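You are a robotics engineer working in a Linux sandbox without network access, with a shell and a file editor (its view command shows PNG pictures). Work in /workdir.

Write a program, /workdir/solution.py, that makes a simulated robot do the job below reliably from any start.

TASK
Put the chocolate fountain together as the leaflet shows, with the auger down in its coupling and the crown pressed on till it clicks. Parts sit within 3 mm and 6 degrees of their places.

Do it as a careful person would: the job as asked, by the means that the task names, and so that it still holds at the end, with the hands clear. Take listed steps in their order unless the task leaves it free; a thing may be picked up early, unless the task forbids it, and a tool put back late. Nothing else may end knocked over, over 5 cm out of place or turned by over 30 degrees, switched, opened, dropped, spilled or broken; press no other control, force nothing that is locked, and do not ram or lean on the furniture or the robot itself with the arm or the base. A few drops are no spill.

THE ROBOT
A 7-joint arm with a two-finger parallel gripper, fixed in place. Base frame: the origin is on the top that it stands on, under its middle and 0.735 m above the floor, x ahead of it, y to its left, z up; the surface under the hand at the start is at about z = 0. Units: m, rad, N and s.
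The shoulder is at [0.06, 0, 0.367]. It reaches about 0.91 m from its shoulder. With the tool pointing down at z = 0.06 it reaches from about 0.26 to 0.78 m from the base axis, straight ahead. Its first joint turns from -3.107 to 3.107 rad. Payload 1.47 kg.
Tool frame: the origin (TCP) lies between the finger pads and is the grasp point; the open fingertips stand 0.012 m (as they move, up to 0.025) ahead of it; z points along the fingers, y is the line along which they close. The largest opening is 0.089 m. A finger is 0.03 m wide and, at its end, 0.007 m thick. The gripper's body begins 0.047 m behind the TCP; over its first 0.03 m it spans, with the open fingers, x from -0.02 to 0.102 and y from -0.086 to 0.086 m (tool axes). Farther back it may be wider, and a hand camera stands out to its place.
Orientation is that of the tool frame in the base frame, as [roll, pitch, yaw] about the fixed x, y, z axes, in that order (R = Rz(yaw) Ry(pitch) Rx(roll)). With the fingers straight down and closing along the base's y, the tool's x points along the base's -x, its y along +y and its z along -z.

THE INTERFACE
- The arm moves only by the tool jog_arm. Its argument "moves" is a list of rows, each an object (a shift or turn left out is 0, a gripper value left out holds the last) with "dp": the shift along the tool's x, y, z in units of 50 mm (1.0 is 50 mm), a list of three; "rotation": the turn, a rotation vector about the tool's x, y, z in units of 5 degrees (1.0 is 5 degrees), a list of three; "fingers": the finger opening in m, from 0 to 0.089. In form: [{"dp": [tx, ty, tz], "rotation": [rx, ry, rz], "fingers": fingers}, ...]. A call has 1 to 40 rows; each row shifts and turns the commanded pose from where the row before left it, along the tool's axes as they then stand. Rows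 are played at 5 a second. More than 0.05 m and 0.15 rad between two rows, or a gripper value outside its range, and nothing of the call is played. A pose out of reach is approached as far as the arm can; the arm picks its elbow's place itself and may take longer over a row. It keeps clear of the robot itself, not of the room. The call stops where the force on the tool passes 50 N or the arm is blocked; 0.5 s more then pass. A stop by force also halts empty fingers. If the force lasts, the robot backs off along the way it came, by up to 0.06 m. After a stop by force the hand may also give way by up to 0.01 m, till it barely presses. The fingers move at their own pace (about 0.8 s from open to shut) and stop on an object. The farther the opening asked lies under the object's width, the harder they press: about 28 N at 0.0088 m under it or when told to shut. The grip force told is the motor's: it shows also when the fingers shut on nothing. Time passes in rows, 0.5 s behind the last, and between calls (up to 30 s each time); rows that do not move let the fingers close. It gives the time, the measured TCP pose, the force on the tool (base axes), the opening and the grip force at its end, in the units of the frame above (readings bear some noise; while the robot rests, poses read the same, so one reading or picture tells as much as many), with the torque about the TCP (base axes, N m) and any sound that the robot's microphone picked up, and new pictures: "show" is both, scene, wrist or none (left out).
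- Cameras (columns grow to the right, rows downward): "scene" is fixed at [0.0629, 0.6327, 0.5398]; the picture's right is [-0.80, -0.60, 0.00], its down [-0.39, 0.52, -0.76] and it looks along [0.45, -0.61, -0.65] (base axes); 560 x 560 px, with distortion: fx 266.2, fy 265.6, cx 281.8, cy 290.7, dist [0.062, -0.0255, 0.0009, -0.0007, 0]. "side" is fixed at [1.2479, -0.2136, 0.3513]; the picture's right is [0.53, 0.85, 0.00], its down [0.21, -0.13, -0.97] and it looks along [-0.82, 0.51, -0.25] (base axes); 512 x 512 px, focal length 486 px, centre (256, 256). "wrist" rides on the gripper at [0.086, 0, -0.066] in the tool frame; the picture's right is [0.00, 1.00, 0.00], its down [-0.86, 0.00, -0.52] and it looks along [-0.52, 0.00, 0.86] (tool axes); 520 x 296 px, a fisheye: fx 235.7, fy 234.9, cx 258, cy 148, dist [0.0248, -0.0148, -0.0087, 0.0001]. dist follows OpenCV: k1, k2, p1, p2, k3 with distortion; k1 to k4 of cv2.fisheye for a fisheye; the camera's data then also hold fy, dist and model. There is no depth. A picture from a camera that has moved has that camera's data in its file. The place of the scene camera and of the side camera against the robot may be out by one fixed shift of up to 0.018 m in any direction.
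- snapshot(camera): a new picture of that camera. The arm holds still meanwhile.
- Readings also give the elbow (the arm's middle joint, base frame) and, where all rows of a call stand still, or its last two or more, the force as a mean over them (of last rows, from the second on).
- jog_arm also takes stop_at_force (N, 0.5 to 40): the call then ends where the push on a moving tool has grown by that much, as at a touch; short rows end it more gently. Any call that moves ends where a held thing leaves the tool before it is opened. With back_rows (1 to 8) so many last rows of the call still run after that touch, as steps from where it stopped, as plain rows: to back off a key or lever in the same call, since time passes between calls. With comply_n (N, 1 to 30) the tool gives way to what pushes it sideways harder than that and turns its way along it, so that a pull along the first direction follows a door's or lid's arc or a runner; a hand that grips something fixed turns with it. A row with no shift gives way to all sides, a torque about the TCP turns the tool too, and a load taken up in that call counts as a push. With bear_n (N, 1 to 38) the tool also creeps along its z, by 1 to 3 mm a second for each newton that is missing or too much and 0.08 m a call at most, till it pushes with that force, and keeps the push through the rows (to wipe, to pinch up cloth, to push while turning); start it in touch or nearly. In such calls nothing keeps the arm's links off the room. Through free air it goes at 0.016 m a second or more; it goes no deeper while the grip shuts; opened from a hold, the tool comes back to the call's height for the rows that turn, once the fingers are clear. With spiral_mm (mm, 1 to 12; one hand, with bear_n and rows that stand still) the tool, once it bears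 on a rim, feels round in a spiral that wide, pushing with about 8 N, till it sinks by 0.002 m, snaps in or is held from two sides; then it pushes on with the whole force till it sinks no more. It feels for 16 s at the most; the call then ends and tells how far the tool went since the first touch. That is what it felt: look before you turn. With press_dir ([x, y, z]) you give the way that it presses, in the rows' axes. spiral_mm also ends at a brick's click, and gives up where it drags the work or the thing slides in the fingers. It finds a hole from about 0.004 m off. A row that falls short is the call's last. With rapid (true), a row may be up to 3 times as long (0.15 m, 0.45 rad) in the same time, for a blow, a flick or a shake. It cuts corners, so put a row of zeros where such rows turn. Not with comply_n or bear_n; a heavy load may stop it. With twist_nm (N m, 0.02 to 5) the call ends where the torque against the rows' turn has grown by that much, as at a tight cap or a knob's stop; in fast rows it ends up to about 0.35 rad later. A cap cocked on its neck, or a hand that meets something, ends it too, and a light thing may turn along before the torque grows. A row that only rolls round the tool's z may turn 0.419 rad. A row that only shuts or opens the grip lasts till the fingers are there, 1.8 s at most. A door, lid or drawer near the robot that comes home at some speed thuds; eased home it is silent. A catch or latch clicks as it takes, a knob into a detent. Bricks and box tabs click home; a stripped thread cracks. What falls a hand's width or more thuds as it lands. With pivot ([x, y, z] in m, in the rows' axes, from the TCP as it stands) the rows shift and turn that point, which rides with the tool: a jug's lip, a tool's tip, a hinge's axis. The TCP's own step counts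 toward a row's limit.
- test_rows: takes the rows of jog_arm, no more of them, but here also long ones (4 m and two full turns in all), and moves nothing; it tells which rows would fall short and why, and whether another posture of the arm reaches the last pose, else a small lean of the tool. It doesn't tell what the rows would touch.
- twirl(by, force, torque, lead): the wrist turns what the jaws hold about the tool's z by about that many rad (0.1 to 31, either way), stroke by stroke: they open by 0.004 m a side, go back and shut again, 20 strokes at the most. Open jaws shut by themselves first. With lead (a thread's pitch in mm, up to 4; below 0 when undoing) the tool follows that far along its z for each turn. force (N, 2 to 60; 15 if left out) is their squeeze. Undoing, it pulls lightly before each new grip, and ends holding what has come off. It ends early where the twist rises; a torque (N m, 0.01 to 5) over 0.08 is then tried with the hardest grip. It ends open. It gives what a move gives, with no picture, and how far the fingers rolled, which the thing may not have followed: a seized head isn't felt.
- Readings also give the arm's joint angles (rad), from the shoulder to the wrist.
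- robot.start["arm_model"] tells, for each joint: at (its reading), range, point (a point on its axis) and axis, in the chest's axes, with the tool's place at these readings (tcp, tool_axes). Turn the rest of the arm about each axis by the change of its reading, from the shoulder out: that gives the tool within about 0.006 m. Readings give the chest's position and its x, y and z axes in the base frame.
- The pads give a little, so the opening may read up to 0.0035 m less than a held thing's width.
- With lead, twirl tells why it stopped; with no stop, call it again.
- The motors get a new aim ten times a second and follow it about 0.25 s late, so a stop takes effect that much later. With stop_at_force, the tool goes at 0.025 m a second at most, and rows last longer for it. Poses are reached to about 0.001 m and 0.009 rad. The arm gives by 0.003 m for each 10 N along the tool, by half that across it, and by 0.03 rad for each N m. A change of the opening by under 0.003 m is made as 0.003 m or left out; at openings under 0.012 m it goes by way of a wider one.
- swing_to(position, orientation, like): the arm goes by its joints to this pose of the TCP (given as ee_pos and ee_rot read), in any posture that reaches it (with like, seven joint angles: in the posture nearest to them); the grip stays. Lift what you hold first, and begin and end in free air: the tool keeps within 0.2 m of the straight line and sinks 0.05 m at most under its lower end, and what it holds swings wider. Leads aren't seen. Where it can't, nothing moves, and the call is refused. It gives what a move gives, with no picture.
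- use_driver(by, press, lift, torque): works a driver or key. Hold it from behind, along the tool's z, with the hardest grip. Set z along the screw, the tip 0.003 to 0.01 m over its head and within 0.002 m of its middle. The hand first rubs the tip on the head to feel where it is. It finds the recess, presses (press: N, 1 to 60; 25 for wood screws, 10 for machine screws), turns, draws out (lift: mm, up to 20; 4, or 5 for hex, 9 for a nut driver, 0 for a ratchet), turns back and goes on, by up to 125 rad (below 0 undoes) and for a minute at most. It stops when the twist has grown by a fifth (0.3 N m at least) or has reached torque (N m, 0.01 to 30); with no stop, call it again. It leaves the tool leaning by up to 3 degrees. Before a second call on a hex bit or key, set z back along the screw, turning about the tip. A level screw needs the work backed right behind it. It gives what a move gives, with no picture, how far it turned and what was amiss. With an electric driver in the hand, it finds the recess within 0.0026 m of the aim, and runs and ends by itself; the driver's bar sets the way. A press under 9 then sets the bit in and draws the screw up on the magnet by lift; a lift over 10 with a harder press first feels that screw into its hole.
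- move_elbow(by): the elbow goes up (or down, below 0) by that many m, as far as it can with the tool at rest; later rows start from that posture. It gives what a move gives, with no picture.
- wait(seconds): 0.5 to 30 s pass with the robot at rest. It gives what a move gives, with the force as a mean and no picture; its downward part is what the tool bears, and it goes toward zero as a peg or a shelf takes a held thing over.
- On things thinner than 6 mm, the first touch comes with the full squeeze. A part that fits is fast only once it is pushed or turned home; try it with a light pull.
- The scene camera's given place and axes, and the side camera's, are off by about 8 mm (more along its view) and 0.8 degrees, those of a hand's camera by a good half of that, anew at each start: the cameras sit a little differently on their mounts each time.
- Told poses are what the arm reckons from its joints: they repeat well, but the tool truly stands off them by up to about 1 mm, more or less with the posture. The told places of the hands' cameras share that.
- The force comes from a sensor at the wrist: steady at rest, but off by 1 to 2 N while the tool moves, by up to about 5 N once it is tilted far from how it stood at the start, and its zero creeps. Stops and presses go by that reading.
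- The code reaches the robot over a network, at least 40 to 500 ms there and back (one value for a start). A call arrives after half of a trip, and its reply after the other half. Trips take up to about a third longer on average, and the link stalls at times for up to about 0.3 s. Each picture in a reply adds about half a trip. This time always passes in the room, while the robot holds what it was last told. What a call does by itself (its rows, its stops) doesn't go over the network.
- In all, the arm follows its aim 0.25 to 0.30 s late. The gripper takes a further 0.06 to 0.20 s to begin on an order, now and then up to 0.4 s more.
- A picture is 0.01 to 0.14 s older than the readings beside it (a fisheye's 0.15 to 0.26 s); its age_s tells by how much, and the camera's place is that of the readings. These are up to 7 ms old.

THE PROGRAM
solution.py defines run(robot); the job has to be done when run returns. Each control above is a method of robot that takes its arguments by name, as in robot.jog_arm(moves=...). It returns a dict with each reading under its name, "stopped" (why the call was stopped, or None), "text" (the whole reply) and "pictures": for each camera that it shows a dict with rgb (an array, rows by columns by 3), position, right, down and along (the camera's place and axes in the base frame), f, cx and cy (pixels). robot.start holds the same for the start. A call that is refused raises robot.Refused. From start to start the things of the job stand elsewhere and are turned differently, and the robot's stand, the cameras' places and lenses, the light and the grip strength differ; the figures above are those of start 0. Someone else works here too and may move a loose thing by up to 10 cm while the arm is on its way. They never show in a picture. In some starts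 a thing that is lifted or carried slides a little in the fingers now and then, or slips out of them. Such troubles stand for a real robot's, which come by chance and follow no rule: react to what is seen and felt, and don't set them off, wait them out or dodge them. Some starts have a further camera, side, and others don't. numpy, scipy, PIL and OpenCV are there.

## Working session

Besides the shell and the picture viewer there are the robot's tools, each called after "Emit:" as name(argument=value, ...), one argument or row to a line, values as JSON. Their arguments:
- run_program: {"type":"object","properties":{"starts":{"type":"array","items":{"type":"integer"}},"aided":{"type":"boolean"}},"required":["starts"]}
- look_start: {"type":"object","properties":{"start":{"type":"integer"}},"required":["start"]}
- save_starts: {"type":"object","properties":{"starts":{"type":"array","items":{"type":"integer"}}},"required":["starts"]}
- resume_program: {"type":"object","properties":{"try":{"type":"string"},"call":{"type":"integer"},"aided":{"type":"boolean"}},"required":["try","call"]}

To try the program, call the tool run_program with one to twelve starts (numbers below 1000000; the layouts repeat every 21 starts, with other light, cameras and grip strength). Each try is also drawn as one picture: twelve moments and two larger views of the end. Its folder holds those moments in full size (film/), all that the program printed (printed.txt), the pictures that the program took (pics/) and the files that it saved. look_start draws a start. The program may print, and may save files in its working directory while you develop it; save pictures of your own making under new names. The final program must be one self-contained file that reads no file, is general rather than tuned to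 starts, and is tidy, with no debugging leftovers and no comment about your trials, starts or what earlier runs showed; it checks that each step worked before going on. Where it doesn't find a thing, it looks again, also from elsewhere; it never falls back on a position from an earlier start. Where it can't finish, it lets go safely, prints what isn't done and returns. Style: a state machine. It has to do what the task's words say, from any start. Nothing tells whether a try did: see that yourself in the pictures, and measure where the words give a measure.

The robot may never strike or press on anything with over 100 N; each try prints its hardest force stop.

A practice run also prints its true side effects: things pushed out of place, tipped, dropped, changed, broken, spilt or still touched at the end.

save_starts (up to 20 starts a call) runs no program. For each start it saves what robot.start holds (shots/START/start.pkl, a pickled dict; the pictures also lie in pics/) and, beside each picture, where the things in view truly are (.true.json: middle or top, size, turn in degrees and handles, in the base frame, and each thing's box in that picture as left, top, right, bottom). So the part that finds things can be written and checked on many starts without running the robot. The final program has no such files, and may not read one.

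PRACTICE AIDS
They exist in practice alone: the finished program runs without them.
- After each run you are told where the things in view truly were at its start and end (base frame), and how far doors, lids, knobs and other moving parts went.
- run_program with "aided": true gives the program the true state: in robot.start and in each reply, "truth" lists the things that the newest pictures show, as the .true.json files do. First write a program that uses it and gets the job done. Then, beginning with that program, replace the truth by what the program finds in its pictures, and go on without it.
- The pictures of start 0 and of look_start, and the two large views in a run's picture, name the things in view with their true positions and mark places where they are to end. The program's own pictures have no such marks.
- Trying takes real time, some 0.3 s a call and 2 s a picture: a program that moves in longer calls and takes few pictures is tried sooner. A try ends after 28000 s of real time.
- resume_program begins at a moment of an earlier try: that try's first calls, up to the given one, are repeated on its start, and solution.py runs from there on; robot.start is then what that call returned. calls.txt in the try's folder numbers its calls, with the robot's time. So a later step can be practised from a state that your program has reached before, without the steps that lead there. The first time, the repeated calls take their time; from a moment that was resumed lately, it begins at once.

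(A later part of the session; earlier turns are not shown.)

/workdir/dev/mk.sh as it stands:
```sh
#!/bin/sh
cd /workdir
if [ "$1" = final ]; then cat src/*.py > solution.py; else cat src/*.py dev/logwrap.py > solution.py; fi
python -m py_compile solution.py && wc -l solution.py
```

```bash
cd /workdir && head -c 29000 src/30_job.py
```

```text
# ---------------------------------------------------------------- the job

LOOKING_DOWN = np.radians(31)
SURVEY_SPOTS = [(0.38, -0.07), (0.35, -0.33), (0.45, 0.22), (0.55, -0.15)]
IN_FINGERS = (0.0004, 0.0004, 0.004, 0.03, 0.03)
ON_AXIS = (0.0007, 0.0007, 0.008, 0.02, 0.02)
TWISTS = np.radians([0, 7, -7, 16, -16, 28, -28, 42])
HEADINGS = 36
LIFT = 0.031
MOST_VISITS = 9


@dataclass
class Hold:
    """How a part sits in the fingers: its foot and its axes (z up, x along its square) in tool axes."""
    part: Part
    foot: np.ndarray
    frame: np.ndarray

    @classmethod
    def planned(cls, part, lean):
        """The hold in which the lowest corner of the leaning pads is at the part's grip depth."""
        frame, slope = tool_axes(0, lean).T, np.tan(abs(lean)) + 1e-6
        inward = np.clip(0.002 * (1 / slope - slope), -0.004, PAD_HALF_WIDTH)
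        side = 1 if lean >= 0 else -1
        grip = np.array([-side * PAD_HALF_WIDTH, 0, fingertip(part.width)]) + side * inward * frame[:, 0]
        return cls(part, grip - (part.shape.height - part.depth) * frame[:, 2], frame)

    def tool_pose(self, foot, frame):
        axes = frame @ self.frame.T
        return foot - axes @ self.foot, axes

    def body(self, place, axes):
        return Body(self.part.shape, place + axes @ self.foot, axes @ self.frame[:, 2])

    def balls(self):
        shape, size = self.part.shape, min(0.012, self.part.shape.radius)
        heights = np.linspace(size, shape.height - size, 2 + int(shape.height / 0.03))
        centres = np.array([(shape.radius - size) * level(a) + z * UP for z in heights for a in around(16)])
        return np.column_stack([self.foot + centres @ self.frame.T, np.full(len(centres), size + 0.001)])


class Job:
    """The state machine. Each state is a method that returns the next state.

    survey -> see_fountain -> grasp -> carry -> seat -> inspect -> grasp ... -> press_crown -> finish.
    A state that fails raises Trouble; `recover` then leads through put_back, review or search to a new grasp.
    """

    def __init__(self, robot):
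        self.robot, self.arm = robot, Arm(robot)
        self.mount, self.sightings = np.zeros(6), []
        self.axis, self.leaflet = None, None
        self.shaft_turn, self.shaft_seen_at = 0.0, None
        self.loose, self.home = {}, None
        self.fitted, self.clicked = 0, False
        self.hold, self.way_out = None, None
        self.setbacks = 0

    def run(self):
        state, visits = self.survey, Counter()
        while state:
            visits[state, self.fitted] += 1
            if visits[state, self.fitted] > MOST_VISITS:
                state = self.finish
            try:
                state = state()
            except (Trouble, self.robot.Refused) as trouble:
                print(f"{state.__name__}, {self.part.name}: {trouble}")
                state = None if state == self.finish else self.recover(state)

    # ---- what is known

    @property
    def part(self):
        return LEAFLET_ORDER[min(self.fitted, len(LEAFLET_ORDER) - 1)]

    @property
    def fountain(self):
        return Body(FOUNTAINS[self.fitted], self.axis)

    @property
    def held(self):
        return self.hold.body(self.arm.place, self.arm.axes)

    def others(self):
        return [body for name, body in self.loose.items() if name != self.part.name]

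    def room(self, work=None):
        """The things on the table; `work` is the part or the fountain that the hand may come close to."""
        layers = [Body(part.shape, self.axis + part.seat * UP) for part in LEAFLET_ORDER[:self.fitted]]
        fountain = [(*self.axis[:2], 0.085, 0.0, 0.06), (*self.axis[:2], 0.063, 0.0, 0.076), (*self.axis[:2], 0.008, 0.0, 0.1)]
        fountain += [post for body in layers for post in body.posts()]
        own = self.loose[self.part.name].posts() if self.part.name in self.loose and not self.hold else []
        rest = [post for body in self.others() for post in body.posts()]
        if work == "fountain":
            return Room(rest, fountain + own, self.leaflet)
        on_fountain = own and flat_distance(own[0], self.axis) < 0.06
        return Room(rest, fountain + own, self.leaflet) if on_fountain else Room(rest + fountain, own, self.leaflet)

    def gripping(self):
        return abs(self.arm.gap - self.part.width) < 0.006

    def check_grip(self):
        if not self.gripping():
            raise Trouble("it is not in the fingers")

    # ---- looking

    def picture(self):
        self.arm.rest()
        picture = self.robot.snapshot(camera="wrist")["pictures"]["wrist"]
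        return View(picture, self.arm.place, self.arm.axes, self.arm.gap, self.mount)

    def look(self, target, distance, room, facing=None, unlike=()):
        """A picture from over a target, if possible facing one way, and turned against some other pictures."""
        routes, costs = [], []
        for slant in np.radians([0, 15, 30]):
            for heading in around(16) + (facing or 0.0):
                axes = tool_axes(heading, LOOKING_DOWN + slant)
                eye = target + distance * (UP - np.tan(slant + 0.12) * level(heading))
                routes.append([(eye - axes @ CAMERA_IN_TOOL, axes)])
                alike = sum(max(0, 1 + np.cos(heading - bearing(view.axes[:, 0]))) for view in unlike)
                costs.append(3 * slant + 0.3 * alike + (0 if facing is None else 2 * abs(wrap(heading - facing, np.pi))))
        if self.arm.gap < OPEN - 0.004:
            self.arm.fingers(OPEN)
        self.arm.begin(self.arm.plans(routes, room, costs), room)
        return self.picture()

    def look_twice(self, target, distance):
        first = self.look(target + 0.03 * UP, distance, self.room())
        return [first, self.look(target + 0.03 * UP, distance + 0.06, self.room(), unlike=[first] * 2)]

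    def learn_mount(self, views, bodies):
        """Works out how the camera sits from the places at which these pictures show the same things."""
        for reach in (0.016, 0.005):
            found = [(view, name, spot(view, body.shape, body.foot, reach, most=1))
                     for view in views for name, body in bodies.items() if steep(view, body.top)]
            self.sightings = [entry for entry in found if entry[2].match > 0.4]
            if len(self.sightings) < 8:
                raise Trouble("too few things show clearly")
            self.mount = calibrate(self.sightings, self.mount)
            for view in views:
                view.remount(self.mount)

    def name_parts(self, views, reach):
        """Finds the loose parts that are still missing, the big ones first."""
        for part in sorted(LEAFLET_ORDER[self.fitted:], key=lambda part: -part.shape.radius):
            if part.name not in self.loose:
                body = find(views, part.shape, self.axis + TRAY_FLOOR * UP, reach, [self.fountain, *self.loose.values()])
                self.loose.update({part.name: body} if body else {})

    # ---- states: finding things

    def survey(self):
        """Finds the base, the leaflet and the parts from above."""
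        high, low = (Room([(0.45, 0.0, 1.2, -1.0, top)], []) for top in (0.29, 0.18))
        self.arm.shift(max(0.0, 0.4 - self.arm.place[2]) * UP)
        for x, y in SURVEY_SPOTS:
            first = self.look(np.array([x, y, 0.0]), 0.62, high, facing=0.0)
            base = spot(first, BASE, np.array([x, y, 0.0]), 0.5)
            if base.match > GOOD_MATCH:
                break
        else:
            raise Trouble("the base is not to be seen")
        self.axis, views = at_height(base.foot, 0), [first]
        leaflet = find_leaflet(first, self.axis)
        for _ in range(2):
            views.append(self.look(self.axis, 0.5, high, facing=leaflet and bearing(leaflet[1])))
            faced, leaflet = leaflet, find_leaflet(views[-1], self.axis) or leaflet
            if faced:
                break
        if leaflet is None:
            raise Trouble("the leaflet is not to be seen")
        self.leaflet = low.leaflet = leaflet
        trays = [self.axis + side * 0.26 * np.cross(leaflet[1], UP) - 0.02 * leaflet[1] for side in (-1, 1)]
        for tray in trays:
            views.append(self.look(tray, 0.37, low, unlike=views[1:]))
        rough = {"base": base}
        for part in (BASIN, LARGE, MEDIUM, SIEVE, SMALL, CROWN, COUPLING):
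            seen = [spot(view, part.shape, self.axis + TRAY_FLOOR * UP, 0.45) for view in views[-2:]]
            rough[part.name] = max(seen, key=lambda body: body.match)
        self.learn_mount(views, rough)
        self.loose = {}
        self.name_parts(views[1:], 0.5)
        for tray in trays * 2:
            if len(self.loose) < len(LEAFLET_ORDER) - self.fitted:
                views.append(self.look(tray, 0.42, low, unlike=views[2:]))
                self.name_parts(views[2:], 0.55)
        missing = [part.name for part in LEAFLET_ORDER[self.fitted:] if part.name not in self.loose]
        if missing:
            raise Trouble(f"not to be seen: {', '.join(missing)}")
        self.learn_mount(views, {"base": base, **self.loose})
        return self.see_fountain

    def see_fountain(self):
        """Measures where the fountain stands and how its shaft is turned."""
        shape, views = FOUNTAINS[self.fitted], []
        for _ in range(4):
            view = self.look(self.fountain.top, 0.135, self.room(), unlike=views[-1:] * 2)
            body = spot(view, shape, self.axis, 0.015)
            if body.match < GOOD_MATCH or flat_distance(body.foot, self.axis) > 0.012:
                self.find_fountain()
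                views = []
                continue
            self.axis = at_height(body.foot, 0)
            views.append(view)
            if len(views) == 2 or self.fitted > 2:
                self.see_shaft(views)
                return self.next_step()
        raise Trouble("the fountain does not show clearly")

    def see_shaft(self, views):
        """Measures how the square shaft, or the square hole of the coupling on it, is turned."""
        turns = [square_turn(view, self.fountain.top, 0.0055 if self.fitted < 2 else 0.007) for view in views]
        self.shaft_turn, self.shaft_seen_at = np.angle(np.exp(4j * np.array(turns)).sum()) / 4, self.axis

    def find_fountain(self):
        """Looks for the fountain from farther off, after it has been moved."""
        self.arm.shift(0.1 * UP)
        for distance in (0.36, 0.48):
            body = find(self.look_twice(self.axis, distance), FOUNTAINS[self.fitted], self.axis, distance / 2)
            if body:
                self.axis = at_height(body.foot, 0)
                return
        raise Trouble("the fountain is not to be seen")

    def search(self):
        """Looks for the part around its last known place, then along both trays."""
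        last = self.loose.pop(self.part.name).foot if self.part.name in self.loose else self.axis
        along = np.cross(self.leaflet[1], UP)
        for middle in (at_height(last, 0), *(self.axis + way * along for way in (0, -0.28, 0.28))):
            views = self.look_twice(middle, 0.3)
            body = find(views, self.part.shape, middle + TRAY_FLOOR * UP, 0.3, [self.fountain, *self.others()])
            if body:
                self.loose[self.part.name] = body
                return self.grasp
        raise Trouble("it is not to be seen")

    # ---- states: fitting a part

    def next_step(self):
        if self.fitted < len(LEAFLET_ORDER):
            return self.grasp if self.part.name in self.loose else self.search
        return self.finish if self.clicked else self.press_crown

    def seat_plans(self, hold):
        """Ways to look at the fountain past the held part, and to lower that onto its seat."""
        part, below = hold.part, self.fountain
        hover = self.axis + (part.entry + 0.028) * UP
        lead = below.placed(below.shape.points[below.shape.points[:, 2] >= min(below.shape.points[:, 2].max(), part.entry)])
        routes, offset = [], None
        for angle in self.shaft_turn + around(4) if part.square else around(24):
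            frame = turn(angle * UP)
            place, axes = hold.tool_pose(hover, frame)
            ahead = np.cross(UP, axes[:, 1])
            if offset is None:
                offsets = np.arange(-0.06, 0.031, 0.003)
                hidden = [Body(part.shape, hover + shift * ahead).hides(place + axes @ CAMERA_IN_TOOL + shift * ahead, lead)
                          for shift in offsets]
                offset = offsets[np.argmin(np.convolve(np.mean(hidden, 1), [1, 1, 1], "same")[1:-1]
                                           + 4 * np.abs(offsets[1:-1])) + 1]
            stops = [self.axis + z * UP for z in np.linspace(hover[2], part.seat, 3)]
            routes.append([hold.tool_pose(foot, frame) for foot in [hover + offset * ahead, *stops]])
        return self.arm.plans(routes, self.room("fountain"), gap=part.width, load=hold.balls(), at_work=True)

    def grasp_plans(self, body):
        """Ways to take the part, each with its hold, that leave a way to put it on the fountain."""
        part, options = self.part, []
        for rank, lean in enumerate(np.radians(part.leans)):
            if options and options[0][0].cost < 0.3 * rank:
                break
            hold = Hold.planned(part, lean)
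            onward = self.seat_plans(hold)
            poses = [hold.tool_pose(body.foot, body.frame @ turn(angle * UP)) for angle in around(HEADINGS)]
            for along_fingers in (False, True) if onward else ():
                routes = [[(place + (part.depth + 0.04) * (-axes[:, 2] if along_fingers else body.up), axes),
                           (place, axes), (place + LIFT * body.up, axes)] for place, axes in poses]
                cost = 0.3 * (rank + along_fingers) + onward[0].cost + self.attempt_bias(HEADINGS)
                plans = self.arm.plans(routes, self.room(), cost, gap=part.opening, at_work=True)
                options = sorted(options + [(plan, hold) for plan in plans[:4]], key=lambda option: option[0].cost)
        return options

    def attempt_bias(self, count):
        """A small cost on each heading that changes with every setback, so that a new try differs."""
        return 0.25 * min(self.setbacks, 1) * np.cos(around(count) + 2.4 * self.setbacks)

    def grasp(self):
        """Takes the part, looking at it from before the fingers, between them and after they close."""
        part, arm, known = self.part, self.arm, self.loose[self.part.name]
        arm.fingers(part.opening)
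        options = self.grasp_plans(known)
        plan = arm.begin([plan for plan, _ in options], self.room())
        hold, axes = next(hold for option, hold in options if option is plan), plan.route[0][1]

        view = self.picture()
        body = spot(view, part.shape, at_height(known.top, known.foot[2]), 0.03, most=5, may_lean=part is AUGER)
        if body.match < 0.8 * GOOD_MATCH:
            raise Trouble("it is not where it was")
        self.loose[part.name] = body
        if flat_distance(body.top, known.top) > 0.007 or angle_between(body.up, known.up) > np.radians(3):
            return self.grasp
        square = square_turn(view, at_height(body.foot, TRAY_RIM), 0.15, "teal") if part is AUGER else 0.0
        self.way_out = plan.route[0][0] - plan.route[1][0]
        grip = hold.foot + part.shape.height * hold.frame[:, 2]
        arm.go(body.top - axes @ grip + self.way_out, axes)
        arm.go(body.top - axes @ grip + 0.003 * UP, step=0.01, stop_at_force=7)

        view = self.picture()
        body = fit(view, body, window=5)
        if body.match < 0.7 * GOOD_MATCH or flat_distance(body.top, self.loose[part.name].top) > 0.003:
            raise Trouble("it has moved")
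        square = square_turn(view, body.top, 0.007) if part is COUPLING else square
        arm.bring(grip, body.top, within=0.001, tries=1)
        arm.fingers(part.width - 0.012)

        view = self.picture()
        self.check_grip()
        centred = Body(part.shape, body.foot - arm.axes[:, 1] * (arm.axes[:, 1] @ (body.top - arm.place)), body.up)
        gripped = fit(view, centred, (0.001, 0.001, 1e-6, 1e-6, 1e-6))
        self.take_hold(gripped if gripped.match > GOOD_MATCH else centred, body.frame @ turn(square * UP))
        if flat_distance(body.foot, self.axis) > 0.06:
            self.home = self.held.foot, square
        return self.lift

    def take_hold(self, body, frame):
        arm = self.arm
        self.hold = Hold(self.part, arm.axes.T @ (body.foot - arm.place), arm.axes.T @ frame)
        arm.load = self.hold.balls()

    def under_plate(self, foot):
        """Whether the part, lifted straight up from there, would catch under the robot's plate."""
        shape = self.part.shape
        return shape.height < PLATE[0, 2] and plate_gap(at_height(foot, PLATE[:, 2].mean())) < shape.radius + 0.008

    def way_clear_of_plate(self, foot):
        """The shortest level shift that takes a low part out from under the robot's plate."""
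        radius, room = self.part.shape.radius, self.room()
        shifts = np.array([length * level(angle) for length in np.arange(0, 0.08, 0.005) for angle in around(16)])
        gaps = [room.gaps(at_height(foot, z) + shifts, with_work=False) - radius for z in (0.02, PLATE[:, 2].mean())]
        return shifts[np.argmax(np.minimum(np.min(gaps, 0), 0.012) - 0.1 * np.linalg.norm(shifts, axis=1))]

    def lift(self):
        """Lifts the part clear and checks how it sits in the fingers."""
        arm, held = self.arm, self.held
        if flat_distance(held.foot, self.axis) < 0.06:
            arm.go(arm.aim[0] + (self.part.entry + 0.02 - held.foot[2]) * UP, stop_at_force=15)
        else:
            top = arm.aim[0][2] + LIFT
            if self.under_plate(held.foot):
                arm.go(arm.aim[0] + 0.013 * UP)
                arm.go(arm.aim[0] + self.way_clear_of_plate(held.foot), step=0.015)
            arm.go(arm.aim[0] + (top - arm.aim[0][2]) * held.up, step=0.012)
        self.way_out = None
        if self.check_hold(self.picture()) and self.setbacks < 3:
            raise Trouble("it slid in the fingers")
        return self.carry

    def check_hold(self, view):
        """Measures the part in the fingers again; tells whether it has slid."""
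        self.check_grip()
        before = self.held
        fits = [fit(view, before, IN_FINGERS, window=4, start=-drop * UP) for drop in (0, 0.004, 0.008)]
        body = max(fits, key=lambda body: body.match)
        if body.match < 0.7 * GOOD_MATCH or angle_between(body.up, before.up) > np.radians(4):
            raise Trouble("it has turned in the fingers")
        slid = body.top[2] < before.top[2] - 0.0028 or flat_distance(body.top, before.top) > 0.0015
        body = Body(before.shape, before.foot + slid * (body.top - before.top), before.up)
        if self.part is AUGER and flat_distance(body.foot, self.axis) > 0.1:
            body = leaning(view, body)
        self.take_hold(body, tipping(before.up, body.up) @ self.arm.axes @ self.hold.frame)
        return slid

    def carry(self):
        """Takes the part over the fountain and looks at both."""
        plan = self.arm.begin(self.seat_plans(self.hold), self.room("fountain"))
        view = self.picture()
        self.check_hold(view)
        seen = fit(view, self.fountain, others=[self.held])
        if seen.match < 0.7 * GOOD_MATCH or flat_distance(seen.foot, self.axis) > 0.004:
            seen = spot(view, self.fountain.shape, self.axis, 0.12, [self.held], most=8)
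            if seen.match < GOOD_MATCH:
                raise Trouble("the fountain is not where it was")
        moved, self.axis = flat_distance(seen.foot, self.axis), at_height(seen.foot, 0)
        if moved > 0.01:
            return self.carry
        if self.part.square and flat_distance(self.axis, self.shaft_seen_at) > 0.005:
            self.see_shaft([view])
            return self.carry
        self.arm.go(*plan.route[1])
        return self.seat

    def lower(self, seat, entry, twists):
        """Lowers the held part onto a seat. Where it sticks, it feels for the hole and is turned a little."""
        arm, foot, start = self.arm, self.hold.foot, self.arm.aim[1]
        for twist in twists:
            arm.bring(foot, at_height(seat, entry + 0.005), turn(twist * UP) @ start)
            for _ in range(3):
                arm.shift((seat[2] - 0.003 - self.held.foot[2]) * UP, step=0.003, stop_at_force=4)
                self.check_grip()
                left = self.held.foot[2] - seat[2]
                if left < 0.005:
                    if left > 0.0015:
                        arm.bear(7)
                    return
                arm.bear(8, spiral_mm=3)
                self.check_grip()
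                if self.held.foot[2] - seat[2] > left - 0.002:
                    break
            arm.go(arm.aim[0] + (entry + 0.005 - self.held.foot[2]) * UP, stop_at_force=15)
        raise Trouble("it does not go down to its seat")

    def let_go(self):
        arm, part = self.arm, self.part
        self.loose[part.name] = Body(part.shape, self.held.foot)
        arm.fingers(part.width + 0.015)
        self.hold, arm.load = None, NO_LOAD
        self.way_out = -0.06 * arm.axes[:, 2] if part in (SIEVE, LARGE, MEDIUM, SMALL) else (part.depth + 0.03) * UP
        self.withdraw()

    def withdraw(self):
        way_out, self.way_out = self.way_out, None
        if way_out is not None:
            self.arm.shift(way_out, step=0.02)

    def seat(self):
        part = self.part
        self.arm.sounds.clear()
        self.lower(self.axis + part.seat * UP, part.entry, TWISTS if part.square else [0.0, 0.0])
        self.let_go()
        return self.inspect

    def seated(self, view, heights):
        """Fits the part on the fountain's axis, trying several heights; tells whether it is in its place."""
        part = self.part
        whole = fit(view, Body(FOUNTAINS[self.fitted + 1], self.axis))
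        axis = at_height(whole.foot, 0) if whole.match > GOOD_MATCH else self.axis
        fits = [fit(view, Body(part.shape, axis + z * UP), ON_AXIS, [Body(FOUNTAINS[self.fitted], axis)], window=4)
                for z in heights]
        body = max(fits, key=lambda body: body.match)
        if body.match < GOOD_MATCH:
            return None
        self.loose[part.name] = body
        if abs(body.foot[2] - part.seat) > 0.0055 or angle_between(body.up, UP) > np.radians(5):
            return False
        del self.loose[part.name]
        self.axis, self.fitted, self.setbacks = axis, self.fitted + 1, 0
        if part is COUPLING:
            self.see_shaft([view])
        return True

    def inspect(self):
        """Checks in a picture that the part sits where the leaflet shows it."""
        if self.seated(self.picture(), [self.part.seat, self.part.seat + 0.012]):
            return self.next_step()
        return self.review

    def press_crown(self):
        """Presses in the crown's cup with the fingers nearly shut, harder and harder, till it clicks."""
        arm, gap = self.arm, 0.012
        arm.fingers(gap)
        tips, crown = fingertip(gap) * UP, Body(CROWN.shape, self.axis + CROWN.seat * UP)
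        routes = [[(crown.top + (fingertip(gap) + z) * UP, tool_axes(heading, 0)) for z in (0.035, -0.016)]
                  for heading in around(12)]
        room = self.room("fountain")
        arm.begin(arm.plans(routes, room, self.attempt_bias(len(routes)), at_work=True), room)
        seen = fit(self.picture(), crown)
        if seen.match < GOOD_MATCH or flat_distance(seen.foot, self.axis) > 0.005:
            raise Trouble("the crown is not where it was")
        self.way_out = 0.05 * UP
        arm.bring(tips, seen.top - 0.002 * UP, within=0.0006)
        if not arm.shift(-0.018 * UP, step=0.002, stop_at_force=3):
            raise Trouble("the fingers missed the crown")
        touch = arm.place
        for force in (10, 18, 26, 32, 38):
            if "snap" in arm.sounds or flat_distance(arm.place, touch) > 0.005:
                break
            arm.bear(force, 1.2)
        else:
            if "snap" not in arm.sounds:
                arm.shift(-0.002 * UP, step=0.0005)
        self.clicked = "snap" in arm.sounds
        if not self.clicked:
            raise Trouble("the crown did not click")
        self.withdraw()
        return self.see_fountain

    # ---- states: after a setback

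    def recover(self, state):
        """Chooses how to go on after a state has failed."""
        self.setbacks += 1
        if self.fitted == len(LEAFLET_ORDER) and not self.clicked:
            self.fitted -= 1
            self.loose[CROWN.name] = Body(CROWN.shape, self.axis + CROWN.seat * UP)
        if self.hold and not self.gripping():
            self.loose[self.part.name] = Body(self.part.shape, at_height(self.held.foot, TRAY_FLOOR))
            self.hold, self.arm.load, self.way_out = None, NO_LOAD, self.way_out if state == self.lift else 0.03 * UP
        if self.hold:
            return self.put_back
        if state == self.survey:
            return self.survey
        return self.back_off

    def back_off(self):
        """Opens the fingers, draws them away and looks at things anew."""
        self.arm.fingers(max(self.arm.gap, self.part.opening))
        self.withdraw()
        last = self.loose.get(self.part.name)
        if last is None:
            return self.see_fountain
        return self.review if flat_distance(last.foot, self.axis) < 0.13 else self.search

    def put_back(self):
        """Stands the held part where it came from, to take it anew."""
        part, arm, (home, square) = self.part, self.arm, self.home
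        entry = SOCKET_TOP if part is AUGER else home[2] + 0.01
        away = flat_distance(self.held.foot, home) > 0.08
        if flat_distance(self.held.foot, self.axis) < 0.03:
            arm.go(arm.aim[0] + max(0.0, part.entry + 0.02 - self.held.foot[2]) * UP, stop_at_force=15)
        if self.under_plate(home):
            home = home + self.way_clear_of_plate(home)
        if away:
            angles = square + around(4) if part is AUGER else around(24)
            routes = [[self.hold.tool_pose(at_height(home, z), turn(angle * UP)) for z in (entry + 0.025, home[2])]
                      for angle in angles]
            arm.begin(arm.plans(routes, self.room(), at_work=True), self.room())
        if part is AUGER:
            before = self.hold.frame[:, 2]
            self.check_hold(self.picture())
            if angle_between(before, self.hold.frame[:, 2]) > 0.01:
                return self.carry
            self.lower(home, entry, TWISTS)
        else:
            arm.go(arm.aim[0] + at_height(home - self.held.foot, 0))
            arm.shift((home[2] - 0.004 - self.held.foot[2]) * UP, step=0.004, stop_at_force=4)
        self.let_go()
        self.loose[part.name].foot[2] = home[2]
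        return self.see_fountain if away else self.grasp

    def review(self):
        """Looks whether the part is on the fountain: in its place, or stuck above it."""
        part, views = self.part, []
        heights = np.arange(part.seat, part.entry + 0.012, 0.006)
        for _ in range(2):
            views.append(self.look(self.axis + (part.entry + part.shape.height) * UP, 0.15, self.room(), unlike=views * 2))
            seated = self.seated(views[-1], heights)
            if seated:
                return self.next_step()
        return self.search if seated is None else self.grasp

    def finish(self):
        """Lets go, takes the hand clear and tells how things stand."""
        undone = [part.name for part in LEAFLET_ORDER[self.fitted:]]
        if undone or not self.clicked:
            print("Not done:", ", ".join([f"the {name} is not fitted" for name in undone] or ["the crown has not clicked"]))
        else:
            print("The fountain is together and its crown has clicked.")
        if self.hold and self.gripping():
            self.arm.shift(-self.held.foot[2] * UP, step=0.005, stop_at_force=4)
            self.let_go()
        self.withdraw()
        self.arm.shift(0.04 * UP)


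def run(robot):
    Job(robot).run()
```

```bash
cd /workdir && cat dev/logwrap.py dev/lib.py && ls runs | tail -20 && ls dev
```

```text
# ======== development logging ========
np.set_printoptions(precision=4,suppress=True,linewidth=200)
import pickle,builtins,traceback,time as _time
LOGF=open('log.txt','w')
def log(*a,**k): builtins.print(*a,**k,file=LOGF,flush=True)
def print(*a): builtins.print(*[str(x)[:160] for x in a]); log('PRINT',*a)
NAMES={'chocolate fountain base':'base','fountain basin':'basin','drive coupling':'drive coupling','auger':'auger','fountain tower':'tower','lump sieve':'lump sieve','large tier':'large tier','medium tier':'medium tier','small tier':'small tier','fountain crown':'crown','chocolate fountain leaflet':'leaflet'}
def mm(v): return np.round(np.array(v)*1000,1).tolist()
class Log:
    def __init__(s,r): s.r=r; s.start=r.start; s.Refused=r.Refused; s.T={}; s.n=0; s.job=None; s.inh=None; s.q=None; s.state=''; s.t=0; s.tr(r.start)
    def foot(s,n):
        t=s.T[n]; return np.array([*t['centre'][:2],t['foot_top_z'][0]])
    def tr(s,o):
        J=s.job; held=J.part.name if J and J.hold else None
        if not held: s.inh=None
        for t in o.get('truth') or []:
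            if t['name'] in NAMES:
                n=NAMES[t['name']]; old=s.T.get(n); s.T[n]=t
                if n==held:
                    c=J.arm.axes.T@(np.array(t['centre'])-J.arm.place) if 'ee_pos' not in o else Rotation.from_euler('xyz',o['ee_rot']).as_matrix().T@(np.array(t['centre'])-o['ee_pos'])
                    if s.inh is not None and np.linalg.norm(c-s.inh)>0.0028: log('EVENT inhand',n,s.n,s.t,mm(c-s.inh),'tilt',t['tilt'],t['centre'],'gap',o.get('finger_gap'),o.get('stopped')); s.inh=c
                    if s.inh is None: s.inh=c
                elif old is not None and np.linalg.norm(np.array(old['centre'])-t['centre'])>0.0035: log('EVENT moved',n,s.n,s.t,old['centre'],t['centre'],old['yaw'],t['yaw'],t['tilt'],'tcp',o.get('ee_pos'))
    def __getattr__(s,n):
        def f(**k):
            try: o=getattr(s.r,n)(**k)
            except s.Refused as e:
                log('  REFUSED',n,s.q,'->',np.array(k.get('like',[])),np.array(k.get('position',[])),e); raise
            s.n+=1; s.t=o.get('t',s.t); s.tr(o); s.q=o.get('joint angles',s.q)
            known=('t','ee_pos','ee_rot','force','mean force','wrist_torque','finger_gap','grasp_force','joint angles','elbow','chest position','chest axes','stopped','text','pictures','truth','taken',"joints allow a turn about the tool's z of")
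            ex={a:b for a,b in o.items() if a not in known and not a.startswith('stopped in') and a!='every row is in reach'}
            opt={a:b for a,b in k.items() if a not in('moves','show','position','orientation','like','press_dir')}
            if n=='swing_to': opt=np.round(s.q,2).tolist(),'dq %.2f'%np.abs(np.array(s.q)-k['like']).max()
            if n=='snapshot':
                a=s.job.arm; pickle.dump(dict(pic=o['pictures']['wrist'],p=a.place,R=a.axes,gap=a.gap,truth=dict(s.T),mount=s.job.mount),open(f'{s.n:03d}_{s.state}_{s.job.part.name.split()[-1] if s.job.part.name.split()[-1]!="tier" else s.job.part.name.split()[0]}.pkl','wb')); log(f'  #{s.n} snap')
            elif 'ee_pos' in o: log(f"  #{s.n} {n[:5]} {opt or ''} t{o['t']} p{o['ee_pos']} F{o['force']} g{o['finger_gap']}",(o['stopped'] or '')[:60],ex or '')
            elif ex: log(f'  #{s.n}',n,ex)
            return o
        return f
def _wrap(name):
    f=getattr(Job,name)
    def g(self):
        r=self.robot; r.state=name; part=self.part.name; log('STATE',name,part,'t',r.t,'#',r.n,'cpu %.0f'%_time.process_time())
        try: return f(self)
        finally:
            if r.T and self.axis is not None and 'base' in r.T:
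                msg=['axis',mm((self.axis-r.foot('base'))[:2])]
                if name in('survey',): msg+=[{k:mm((b.foot-r.foot(k))[:2]) for k,b in self.loose.items() if k in r.T},'mount',mm(self.mount)]
                if name=='see_fountain': msg+=['turn %.1f'%wrap(np.degrees(self.shaft_turn)-r.T['base']['yaw'],90)]
                if self.hold and part in r.T:
                    h=self.held; msg+=['held',mm((h.foot+h.top)/2-r.T[part]['centre']),'tilt',r.T[part]['tilt']]
                    if self.part.square: msg+=['sq %.1f'%wrap(np.degrees(bearing(self.arm.axes@self.hold.frame[:,0]))-r.T[part]['yaw'],90)]
                if name in('inspect','review','press_crown') and part in r.T: msg+=['foot',mm(r.foot(part)-at_height(r.foot('base'),0)),'tilt',r.T[part]['tilt']]
                log('  ERR',name,part,*msg)
    g.__name__=name; setattr(Job,name,g)
for _n in 'survey see_fountain search grasp lift carry seat inspect press_crown back_off put_back review finish'.split():
    if hasattr(Job,_n): _wrap(_n)
def run(robot):
    r=Log(robot); r.job=Job(r)
    try: r.job.run()
    except Exception: log(traceback.format_exc()); builtins.print(traceback.format_exc()[-600:])
import glob,pickle,time,sys
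for _f in sorted(glob.glob('/workdir/src/*.py')): exec(compile(open(_f).read(),_f,'exec'))
sys.path.insert(0,'/workdir'); from mont import mont
np.set_printoptions(precision=2,suppress=True,linewidth=200)
P=dict(basin=BASIN,coupling=COUPLING,auger=AUGER,tower=TOWER,sieve=SIEVE,large=LARGE,medium=MEDIUM,small=SMALL,crown=CROWN)
SH={'base':BASE,**{k:p.shape for k,p in P.items()}}
def load(f,mount=np.zeros(6)):
    d=pickle.load(open(f,'rb')); v=View(d['pic'],d['p'],d['R'],d['gap'],mount); v.T=d['truth']; v.name=f; v.rgb=d['pic']['rgb']; return v
def tfoot(v,n): t=v.T[n]; return np.array([*t['centre'][:2],t['foot_top_z'][0]])
def draw(v,bodies,others=(),scale=3,crop=None,gain=1.0):
    im=cv2.resize(np.clip(v.rgb[:,:,::-1]*gain,0,255).astype(np.uint8),None,fx=scale,fy=scale,interpolation=cv2.INTER_CUBIC)
    for b in bodies:
        pts=b.foot+b.shape.points@b.frame.T; seen=v.shows(pts,[b,*others])
        for p,s in zip(v.project(pts),seen): cv2.circle(im,tuple(np.round((p+.5)*scale-.5).astype(int).tolist()),1 if s else 0,(0,255,0) if s else (0,0,255),-1)
    if crop is not None:
        c=np.round(v.project(bodies[0].top)*scale).astype(int); im=cv2.copyMakeBorder(im,*[crop]*4,cv2.BORDER_CONSTANT); c=np.clip(c,0,[520*scale,296*scale]); im=im[c[1]:c[1]+2*crop,c[0]:c[0]+2*crop].copy()
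    return im
TN={'coupling':'drive coupling','sieve':'lump sieve','large':'large tier','medium':'medium tier','small':'small tier'}
def load2(f):
    d=pickle.load(open(f,'rb')); v=View(d['pic'],d['p'],d['R'],d['gap'],d['mount']); v.T=dict(d['truth']); v.name=f; v.rgb=d['pic']['rgb']
    for k,n in TN.items():
        if n in v.T: v.T[k]=v.T[n]
    return v
def label(im,t): cv2.putText(im,t,(4,16),0,0.5,(0,255,255),1); return im
def grid(ims,cols,out='/tmp/a.png'):
    ims=list(ims)+[0*ims[0]]*(-len(ims)%cols); cv2.imwrite(out,np.vstack([np.hstack(ims[i:i+cols]) for i in range(0,len(ims),cols)]))
004_start1
005_start1
006_start1
007_start0
008_start0
009_start0
010_start0
011_start1
011_start2
011_start3
011_start5
011_start6
011_start7
012_start18
013_start0
013_start5
014_start1
014_start18
014_start3
014_start5
cal011.pkl
cam.py
e1.py
e2.py
e3.py
e4.py
e5.py
feas.py
feas2.py
fing.py
geo1.py
geo2.py
geo3.py
geo4.py
kin0.py
lay.py
lib.py
lib0.py
logwrap.py
m1.py
m_common.py
mk.sh
mount011.pkl
t1.py
t2.py
t3.py
t4.py
tv1.py
tv2.py
tv3.py
tv4.py
tv5.py
why.py
why2.py
```

```bash
cd /workdir && dev/mk.sh
```

```text
1477 solution.py
```

Emit:
run_program(
  starts=[1,18,4,8,9,10,11,12],
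  aided=true,
)

```text
start 1: the program ran to its end; ended at 433 s after 338 calls; force stops 0; side effects: none; picture: runs/015_start1/film.png
truly, at the start (base frame, m): chocolate fountain base middle [0.26, -0.41, 0.05], turned -90.0 degrees; fountain basin middle [0.301, -0.069, 0.023], turned -90.0 degrees; drive coupling middle [0.175, -0.16, 0.017], turned -90.0 degrees; auger middle [0.276, -0.221, 0.071], turned -90.0 degrees; fountain tower middle [0.356, -0.221, 0.084], turned -90.0 degrees; lump sieve middle [0.217, -0.686, 0.017], turned -90.0 degrees; large tier middle [0.334, -0.604, 0.019], turned -90.0 degrees; medium tier middle [0.345, -0.754, 0.019], turned -90.0 degrees; small tier middle [0.209, -0.58, 0.019], turned -90.0 degrees; fountain crown middle [0.216, -0.788, 0.019], turned -90.0 degrees; basin tray middle [0.281, -0.121, 0.008], turned -90.0 degrees; chocolate fountain leaflet middle [0.536, -0.452, 0.133], turned -89.0 degrees
truly, at the end (base frame, m): chocolate fountain base middle [0.26, -0.41, 0.05], turned -90.0 degrees; fountain basin middle [0.26, -0.41, 0.094], turned -119.0 degrees; drive coupling middle [0.26, -0.41, 0.1], turned 179.0 degrees; auger middle [0.261, -0.41, 0.168], turned -91.0 degrees; fountain tower middle [0.26, -0.411, 0.159], turned -136.0 degrees; lump sieve middle [0.259, -0.411, 0.092], turned -44.0 degrees; large tier middle [0.26, -0.411, 0.128], turned -90.0 degrees; medium tier middle [0.26, -0.411, 0.163], turned -75.0 degrees; small tier middle [0.26, -0.411, 0.199], turned -47.0 degrees; fountain crown middle [0.26, -0.411, 0.244], turned -44.0 degrees; chocolate fountain leaflet middle [0.536, -0.452, 0.133], turned -89.0 degrees; tier tray middle [0.285, -0.679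, 0.006], turned -90.0 degrees; basin tray middle [0.281, -0.121, 0.008], turned -90.0 degrees
truly, parts that move: kitchen tap lever turns from 0 (shut) to 40 (open) degrees: -0 at the start, -0 to -0 on the way, -0 at the end
The fountain is together and its crown has clicked.

start 18: the program ran to its end; ended at 589 s after 378 calls; force stops 0; side effects: none; picture: runs/015_start18/film.png
truly, at the start (base frame, m): chocolate fountain base middle [0.49, -0.21, 0.05], turned -180.0 degrees; fountain basin middle [0.834, -0.244, 0.023], turned -177.0 degrees; drive coupling middle [0.714, -0.235, 0.017], turned -82.0 degrees; auger middle [0.681, -0.226, 0.071], turned -177.0 degrees; fountain tower middle [0.684, -0.306, 0.084], turned -177.0 degrees; lump sieve middle [0.214, -0.169, 0.017], turned 180.0 degrees; large tier middle [0.295, -0.287, 0.019], turned 180.0 degrees; medium tier middle [0.145, -0.297, 0.019], turned -180.0 degrees; small tier middle [0.32, -0.162, 0.019], turned -180.0 degrees; fountain crown middle [0.112, -0.167, 0.019], turned -180.0 degrees; tier tray middle [0.22, -0.237, 0.006], turned -180.0 degrees; chocolate fountain leaflet middle [0.513, -0.493, 0.133], turned 175.0 degrees
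truly, at the end (base frame, m): chocolate fountain base middle [0.49, -0.21, 0.05], turned -180.0 degrees; fountain basin middle [0.491, -0.21, 0.094], turned 66.0 degrees; drive coupling middle [0.49, -0.21, 0.1], turned -88.0 degrees; auger middle [0.49, -0.21, 0.168], turned -177.0 degrees; fountain tower middle [0.491, -0.21, 0.159], turned -163.0 degrees; lump sieve middle [0.491, -0.211, 0.092], turned -11.0 degrees; large tier middle [0.491, -0.21, 0.128], turned 179.0 degrees; medium tier middle [0.491, -0.21, 0.164], turned -91.0 degrees; small tier middle [0.491, -0.21, 0.2], turned 150.0 degrees; fountain crown middle [0.491, -0.21, 0.244], turned -94.0 degrees; chocolate fountain leaflet middle [0.513, -0.493, 0.133], turned 175.0 degrees; basin tray middle [0.779, -0.226, 0.008], turned -177.0 degrees; tier tray middle [0.22, -0.237, 0.006], turned -180.0 degrees
truly, parts that move: kitchen tap lever turns from 0 (shut) to 40 (open) degrees: -0 at the start, -0 to -0 on the way, -0 at the end; kitchen tap spout turns from 0 (shut) to 60 (open) degrees: 0 at the start, 0 to 0 on the way, 0 at the end
lift, lump sieve: it slid in the fingers
carry, crown: a swing was stopped: the held thing left the tool; the commanded pose is now the measured one
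The fountain is together and its crown has clicked.

start 4: the program ran to its end; ended at 402 s after 237 calls; force stops 0; side effects: none; picture: runs/015_start4/film.png
truly, at the start (base frame, m): chocolate fountain base middle [0.46, 0.26, 0.05], turned 0.0 degrees; fountain basin middle [0.138, 0.307, 0.023], turned 0.0 degrees; drive coupling middle [0.285, 0.196, 0.017], turned -95.0 degrees; auger middle [0.29, 0.282, 0.071], turned 0.0 degrees; fountain tower middle [0.29, 0.362, 0.084], turned 0.0 degrees; lump sieve middle [0.736, 0.219, 0.017], turned 0.0 degrees; large tier middle [0.655, 0.337, 0.019], turned 0.0 degrees; medium tier middle [0.805, 0.347, 0.019], turned 0.0 degrees; small tier middle [0.63, 0.212, 0.019], turned 0.0 degrees; fountain crown middle [0.838, 0.217, 0.019], turned 0.0 degrees
truly, at the end (base frame, m): chocolate fountain base middle [0.46, 0.26, 0.05], turned 0.0 degrees; fountain basin middle [0.46, 0.26, 0.094], turned -55.0 degrees; drive coupling middle [0.285, 0.196, 0.017], turned -95.0 degrees; auger middle [0.29, 0.282, 0.071], turned 0.0 degrees; fountain tower middle [0.29, 0.362, 0.084], turned 0.0 degrees; lump sieve middle [0.736, 0.219, 0.017], turned 0.0 degrees; large tier middle [0.655, 0.337, 0.019], turned 0.0 degrees; medium tier middle [0.805, 0.347, 0.019], turned 0.0 degrees; small tier middle [0.63, 0.212, 0.019], turned 0.0 degrees; fountain crown middle [0.838, 0.217, 0.019], turned 0.0 degrees
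truly, parts that move: kitchen tap lever turns from 0 (shut) to 40 (open) degrees: -0 at the start, -0 to -0 on the way, -0 at the end; kitchen tap spout turns from 0 (shut) to 60 (open) degrees: 0 at the start, 0 to 0 on the way, 0 at the end
search, basin: it is not to be seen
see_fountain, basin: the fountain is not to be seen
see_fountain, basin: the fountain is not to be seen
see_fountain, basin: the fountain is not to be seen
see_fountain, basin: the fountain is not to be seen
see_fountain, basin: the fountain is not to be seen
see_fountain, basin: the fountain is not to be seen
see_fountain, basin: the fountain is not to be seen
see_fountain, basin: the fountain is not to be seen
Not done: the basin is not fitted, the drive coupling is not fitted, the auger is not fitted, the tower is not fitted, the lump sieve is not fitted, the large tier is not

start 8: the program ran to its end; ended at 641 s after 405 calls; force stops 0; side effects: none; picture: runs/015_start8/film.png
truly, at the start (base frame, m): chocolate fountain base middle [0.46, 0.26, 0.05], turned 0.0 degrees; fountain basin middle [0.116, 0.3, 0.023], turned 2.0 degrees; drive coupling middle [0.237, 0.225, 0.017], turned -137.0 degrees; auger middle [0.269, 0.28, 0.071], turned 2.0 degrees; fountain tower middle [0.266, 0.359, 0.084], turned 2.0 degrees; lump sieve middle [0.736, 0.208, 0.017], turned -1.0 degrees; large tier middle [0.657, 0.327, 0.019], turned -1.0 degrees; medium tier middle [0.807, 0.335, 0.019], turned -1.0 degrees; small tier middle [0.63, 0.202, 0.019], turned -1.0 degrees; fountain crown middle [0.833, 0.234, 0.019], turned 169.0 degrees; basin tray middle [0.169, 0.281, 0.008], turned 2.0 degrees
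truly, at the end (base frame, m): chocolate fountain base middle [0.46, 0.258, 0.05], turned 1.0 degrees; fountain basin middle [0.46, 0.258, 0.094], turned -86.0 degrees; drive coupling middle [0.46, 0.258, 0.1], turned -179.0 degrees; auger middle [0.46, 0.257, 0.168], turned 1.0 degrees; fountain tower middle [0.266, 0.359, 0.084], turned 2.0 degrees; lump sieve middle [0.736, 0.208, 0.017], turned -1.0 degrees; large tier middle [0.657, 0.327, 0.019], turned -1.0 degrees; medium tier middle [0.807, 0.335, 0.019], turned -1.0 degrees; small tier middle [0.63, 0.202, 0.019], turned -1.0 degrees; fountain crown middle [0.833, 0.234, 0.019], turned 169.0 degrees; tier tray middle [0.731, 0.276, 0.006], turned -1.0 degrees
truly, parts that move: kitchen tap spout turns from 0 (shut) to 60 (open) degrees: 0 at the start, 0 to 0 on the way, 0 at the end
grasp, tower: it is not where it was
search, tower: it is not to be seen
search, tower: it is not to be seen
search, tower: it is not to be seen
search, tower: it is not to be seen
search, tower: it is not to be seen
search, tower: it is not to be seen
search, tower: it is not to be seen
search, tower: it is not to be seen
search, tower: it is not to be seen
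Not done: the tower is not fitted, the lump sieve is not fitted, the large tier is not fitted, the medium tier is not fitted, the small tier is not fitted, the crown is n

start 9: the program ran to its end; ended at 478 s after 354 calls; force stops 0; side effects: none; picture: runs/015_start9/film.png
truly, at the start (base frame, m): chocolate fountain base middle [0.495, 0.198, 0.05], turned -135.0 degrees; fountain basin middle [0.756, 0.392, 0.023], turned -135.0 degrees; drive coupling middle [0.634, 0.361, 0.017], turned -79.0 degrees; auger middle [0.631, 0.303, 0.071], turned -135.0 degrees; fountain tower middle [0.687, 0.246, 0.084], turned -135.0 degrees; lump sieve middle [0.271, 0.032, 0.017], turned -135.0 degrees; large tier middle [0.412, 0.006, 0.019], turned -135.0 degrees; medium tier middle [0.313, -0.108, 0.019], turned -135.0 degrees; small tier middle [0.341, 0.112, 0.019], turned -135.0 degrees; fountain crown middle [0.197, -0.039, 0.019], turned -135.0 degrees; tier tray middle [0.323, -0.012, 0.006], turned -135.0 degrees
truly, at the end (base frame, m): chocolate fountain base middle [0.495, 0.198, 0.05], turned -135.0 degrees; fountain basin middle [0.496, 0.198, 0.094], turned 120.0 degrees; drive coupling middle [0.495, 0.198, 0.1], turned -135.0 degrees; auger middle [0.496, 0.198, 0.168], turned -135.0 degrees; fountain tower middle [0.496, 0.198, 0.159], turned -135.0 degrees; lump sieve middle [0.495, 0.199, 0.092], turned 75.0 degrees; large tier middle [0.496, 0.198, 0.128], turned 180.0 degrees; medium tier middle [0.496, 0.198, 0.163], turned -136.0 degrees; small tier middle [0.496, 0.198, 0.199], turned -165.0 degrees; fountain crown middle [0.496, 0.198, 0.244], turned 15.0 degrees; chocolate fountain leaflet middle [0.683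, -0.015, 0.133], turned -131.0 degrees; basin tray middle [0.705, 0.369, 0.008], turned -135.0 degrees; tier tray middle [0.323, -0.012, 0.006], turned -135.0 degrees
truly, parts that move: kitchen tap lever turns from 0 (shut) to 40 (open) degrees: -0 at the start, -0 to -0 on the way, -0 at the end; kitchen tap spout turns from 0 (shut) to 60 (open) degrees: 0 at the start, 0 to 0 on the way, 0 at the end
lift, lump sieve: it slid in the fingers
The fountain is together and its crown has clicked.

start 10: the program ran to its end; ended at 523 s after 343 calls; force stops 0; side effects: none; picture: runs/015_start10/film.png
truly, at the start (base frame, m): chocolate fountain base middle [0.41, 0.26, 0.05], turned 0.0 degrees; fountain basin middle [0.088, 0.307, 0.023], turned 0.0 degrees; drive coupling middle [0.226, 0.175, 0.017], turned 100.0 degrees; auger middle [0.24, 0.282, 0.071], turned 0.0 degrees; fountain tower middle [0.24, 0.362, 0.084], turned 0.0 degrees; lump sieve middle [0.686, 0.219, 0.017], turned 0.0 degrees; large tier middle [0.605, 0.337, 0.019], turned 0.0 degrees; medium tier middle [0.755, 0.347, 0.019], turned 0.0 degrees; small tier middle [0.58, 0.212, 0.019], turned 0.0 degrees; fountain crown middle [0.788, 0.217, 0.019], turned 0.0 degrees; chocolate fountain leaflet middle [0.404, 0.542, 0.133], turned 4.0 degrees; tier tray middle [0.68, 0.287, 0.006], turned 0.0 degrees
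truly, at the end (base frame, m): chocolate fountain base middle [0.398, 0.172, 0.05], turned 0.0 degrees; fountain basin middle [0.398, 0.172, 0.094], turned -91.0 degrees; drive coupling middle [0.398, 0.172, 0.1], turned 90.0 degrees; auger middle [0.398, 0.172, 0.168], turned 2.0 degrees; fountain tower middle [0.397, 0.172, 0.159], turned -62.0 degrees; lump sieve middle [0.397, 0.172, 0.092], turned 48.0 degrees; large tier middle [0.397, 0.172, 0.128], turned -15.0 degrees; medium tier middle [0.397, 0.172, 0.164], turned 15.0 degrees; small tier middle [0.398, 0.172, 0.199], turned 29.0 degrees; fountain crown middle [0.397, 0.172, 0.244], turned 15.0 degrees
truly, parts that move: kitchen tap lever turns from 0 (shut) to 40 (open) degrees: -0 at the start, -0 to -0 on the way, -0 at the end
grasp, tower: it is not where it was
The fountain is together and its crown has clicked.

start 11: the program ran to its end; ended at 484 s after 394 calls; force stops 0; side effects: none; picture: runs/015_start11/film.png
truly, at the start (base frame, m): chocolate fountain base middle [0.509, -0.141, 0.05], turned -45.0 degrees; fountain basin middle [0.315, 0.119, 0.023], turned -45.0 degrees; drive coupling middle [0.275, -0.005, 0.017], turned 16.0 degrees; auger middle [0.404, -0.006, 0.071], turned -45.0 degrees; fountain tower middle [0.461, 0.051, 0.084], turned -45.0 degrees; lump sieve middle [0.675, -0.366, 0.017], turned -45.0 degrees; large tier middle [0.701, -0.225, 0.019], turned -45.0 degrees; medium tier middle [0.815, -0.324, 0.019], turned -45.0 degrees; small tier middle [0.595, -0.296, 0.019], turned -45.0 degrees; fountain crown middle [0.746, -0.439, 0.019], turned -45.0 degrees; chocolate fountain leaflet middle [0.708, 0.044, 0.133], turned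 -45.0 degrees; tier tray middle [0.719, -0.313, 0.006], turned -45.0 degrees; basin tray middle [0.337, 0.069, 0.008], turned -45.0 degrees
truly, at the end (base frame, m): chocolate fountain base middle [0.509, -0.141, 0.05], turned -45.0 degrees; fountain basin middle [0.509, -0.141, 0.094], turned -120.0 degrees; drive coupling middle [0.509, -0.141, 0.1], turned -45.0 degrees; auger middle [0.509, -0.141, 0.168], turned -44.0 degrees; fountain tower middle [0.51, -0.14, 0.159], turned -59.0 degrees; lump sieve middle [0.51, -0.14, 0.092], turned 15.0 degrees; large tier middle [0.51, -0.14, 0.128], turned -44.0 degrees; medium tier middle [0.51, -0.14, 0.164], turned -15.0 degrees; small tier middle [0.51, -0.14, 0.199], turned -29.0 degrees; fountain crown middle [0.51, -0.14, 0.244], turned 0.0 degrees; chocolate fountain leaflet middle [0.708, 0.044, 0.133], turned -45.0 degrees; basin tray middle [0.337, 0.069, 0.008], turned -45.0 degrees; tier tray middle [0.719, -0.313, 0.006], turned -45.0 degrees
truly, parts that move: kitchen tap lever turns from 0 (shut) to 40 (open) degrees: -0 at the start, -0 to -0 on the way, -0 at the end
lift, lump sieve: it slid in the fingers
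lift, lump sieve: it slid in the fingers
lift, lump sieve: it slid in the fingers
grasp, small tier: it has moved
The fountain is together and its crown has clicked.

start 12: the program ran to its end; ended at 540 s after 354 calls; force stops 0; side effects: none; picture: runs/015_start12/film.png
truly, at the start (base frame, m): chocolate fountain base middle [0.49, -0.21, 0.05], turned -180.0 degrees; fountain basin middle [0.812, -0.257, 0.023], turned 180.0 degrees; drive coupling middle [0.697, -0.22, 0.017], turned -138.0 degrees; auger middle [0.66, -0.232, 0.071], turned 180.0 degrees; fountain tower middle [0.66, -0.312, 0.084], turned 180.0 degrees; lump sieve middle [0.214, -0.169, 0.017], turned 180.0 degrees; large tier middle [0.295, -0.287, 0.019], turned 180.0 degrees; medium tier middle [0.145, -0.297, 0.019], turned -180.0 degrees; small tier middle [0.32, -0.162, 0.019], turned -180.0 degrees; fountain crown middle [0.112, -0.167, 0.019], turned -180.0 degrees; tier tray middle [0.22, -0.237, 0.006], turned -180.0 degrees; chocolate fountain leaflet middle [0.468, -0.485, 0.133], turned -178.0 degrees
truly, at the end (base frame, m): chocolate fountain base middle [0.49, -0.21, 0.05], turned 180.0 degrees; fountain basin middle [0.49, -0.21, 0.094], turned 77.0 degrees; drive coupling middle [0.49, -0.21, 0.1], turned 179.0 degrees; auger middle [0.49, -0.21, 0.168], turned 179.0 degrees; fountain tower middle [0.491, -0.21, 0.159], turned -176.0 degrees; lump sieve middle [0.491, -0.21, 0.092], turned -14.0 degrees; large tier middle [0.491, -0.21, 0.127], turned -179.0 degrees; medium tier middle [0.491, -0.21, 0.164], turned -92.0 degrees; small tier middle [0.491, -0.21, 0.199], turned 154.0 degrees; fountain crown middle [0.491, -0.21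, 0.244], turned 130.0 degrees; chocolate fountain leaflet middle [0.468, -0.485, 0.133], turned -178.0 degrees; tier tray middle [0.22, -0.237, 0.006], turned 180.0 degrees
truly, parts that move: kitchen tap spout turns from 0 (shut) to 60 (open) degrees: 0 at the start, 0 to 0 on the way, 0 at the end
lift, medium tier: a move was stopped: stopped in row 3: the held thing left the tool; the commanded pose is now the measured one
The fountain is together and its crown has clicked.
```

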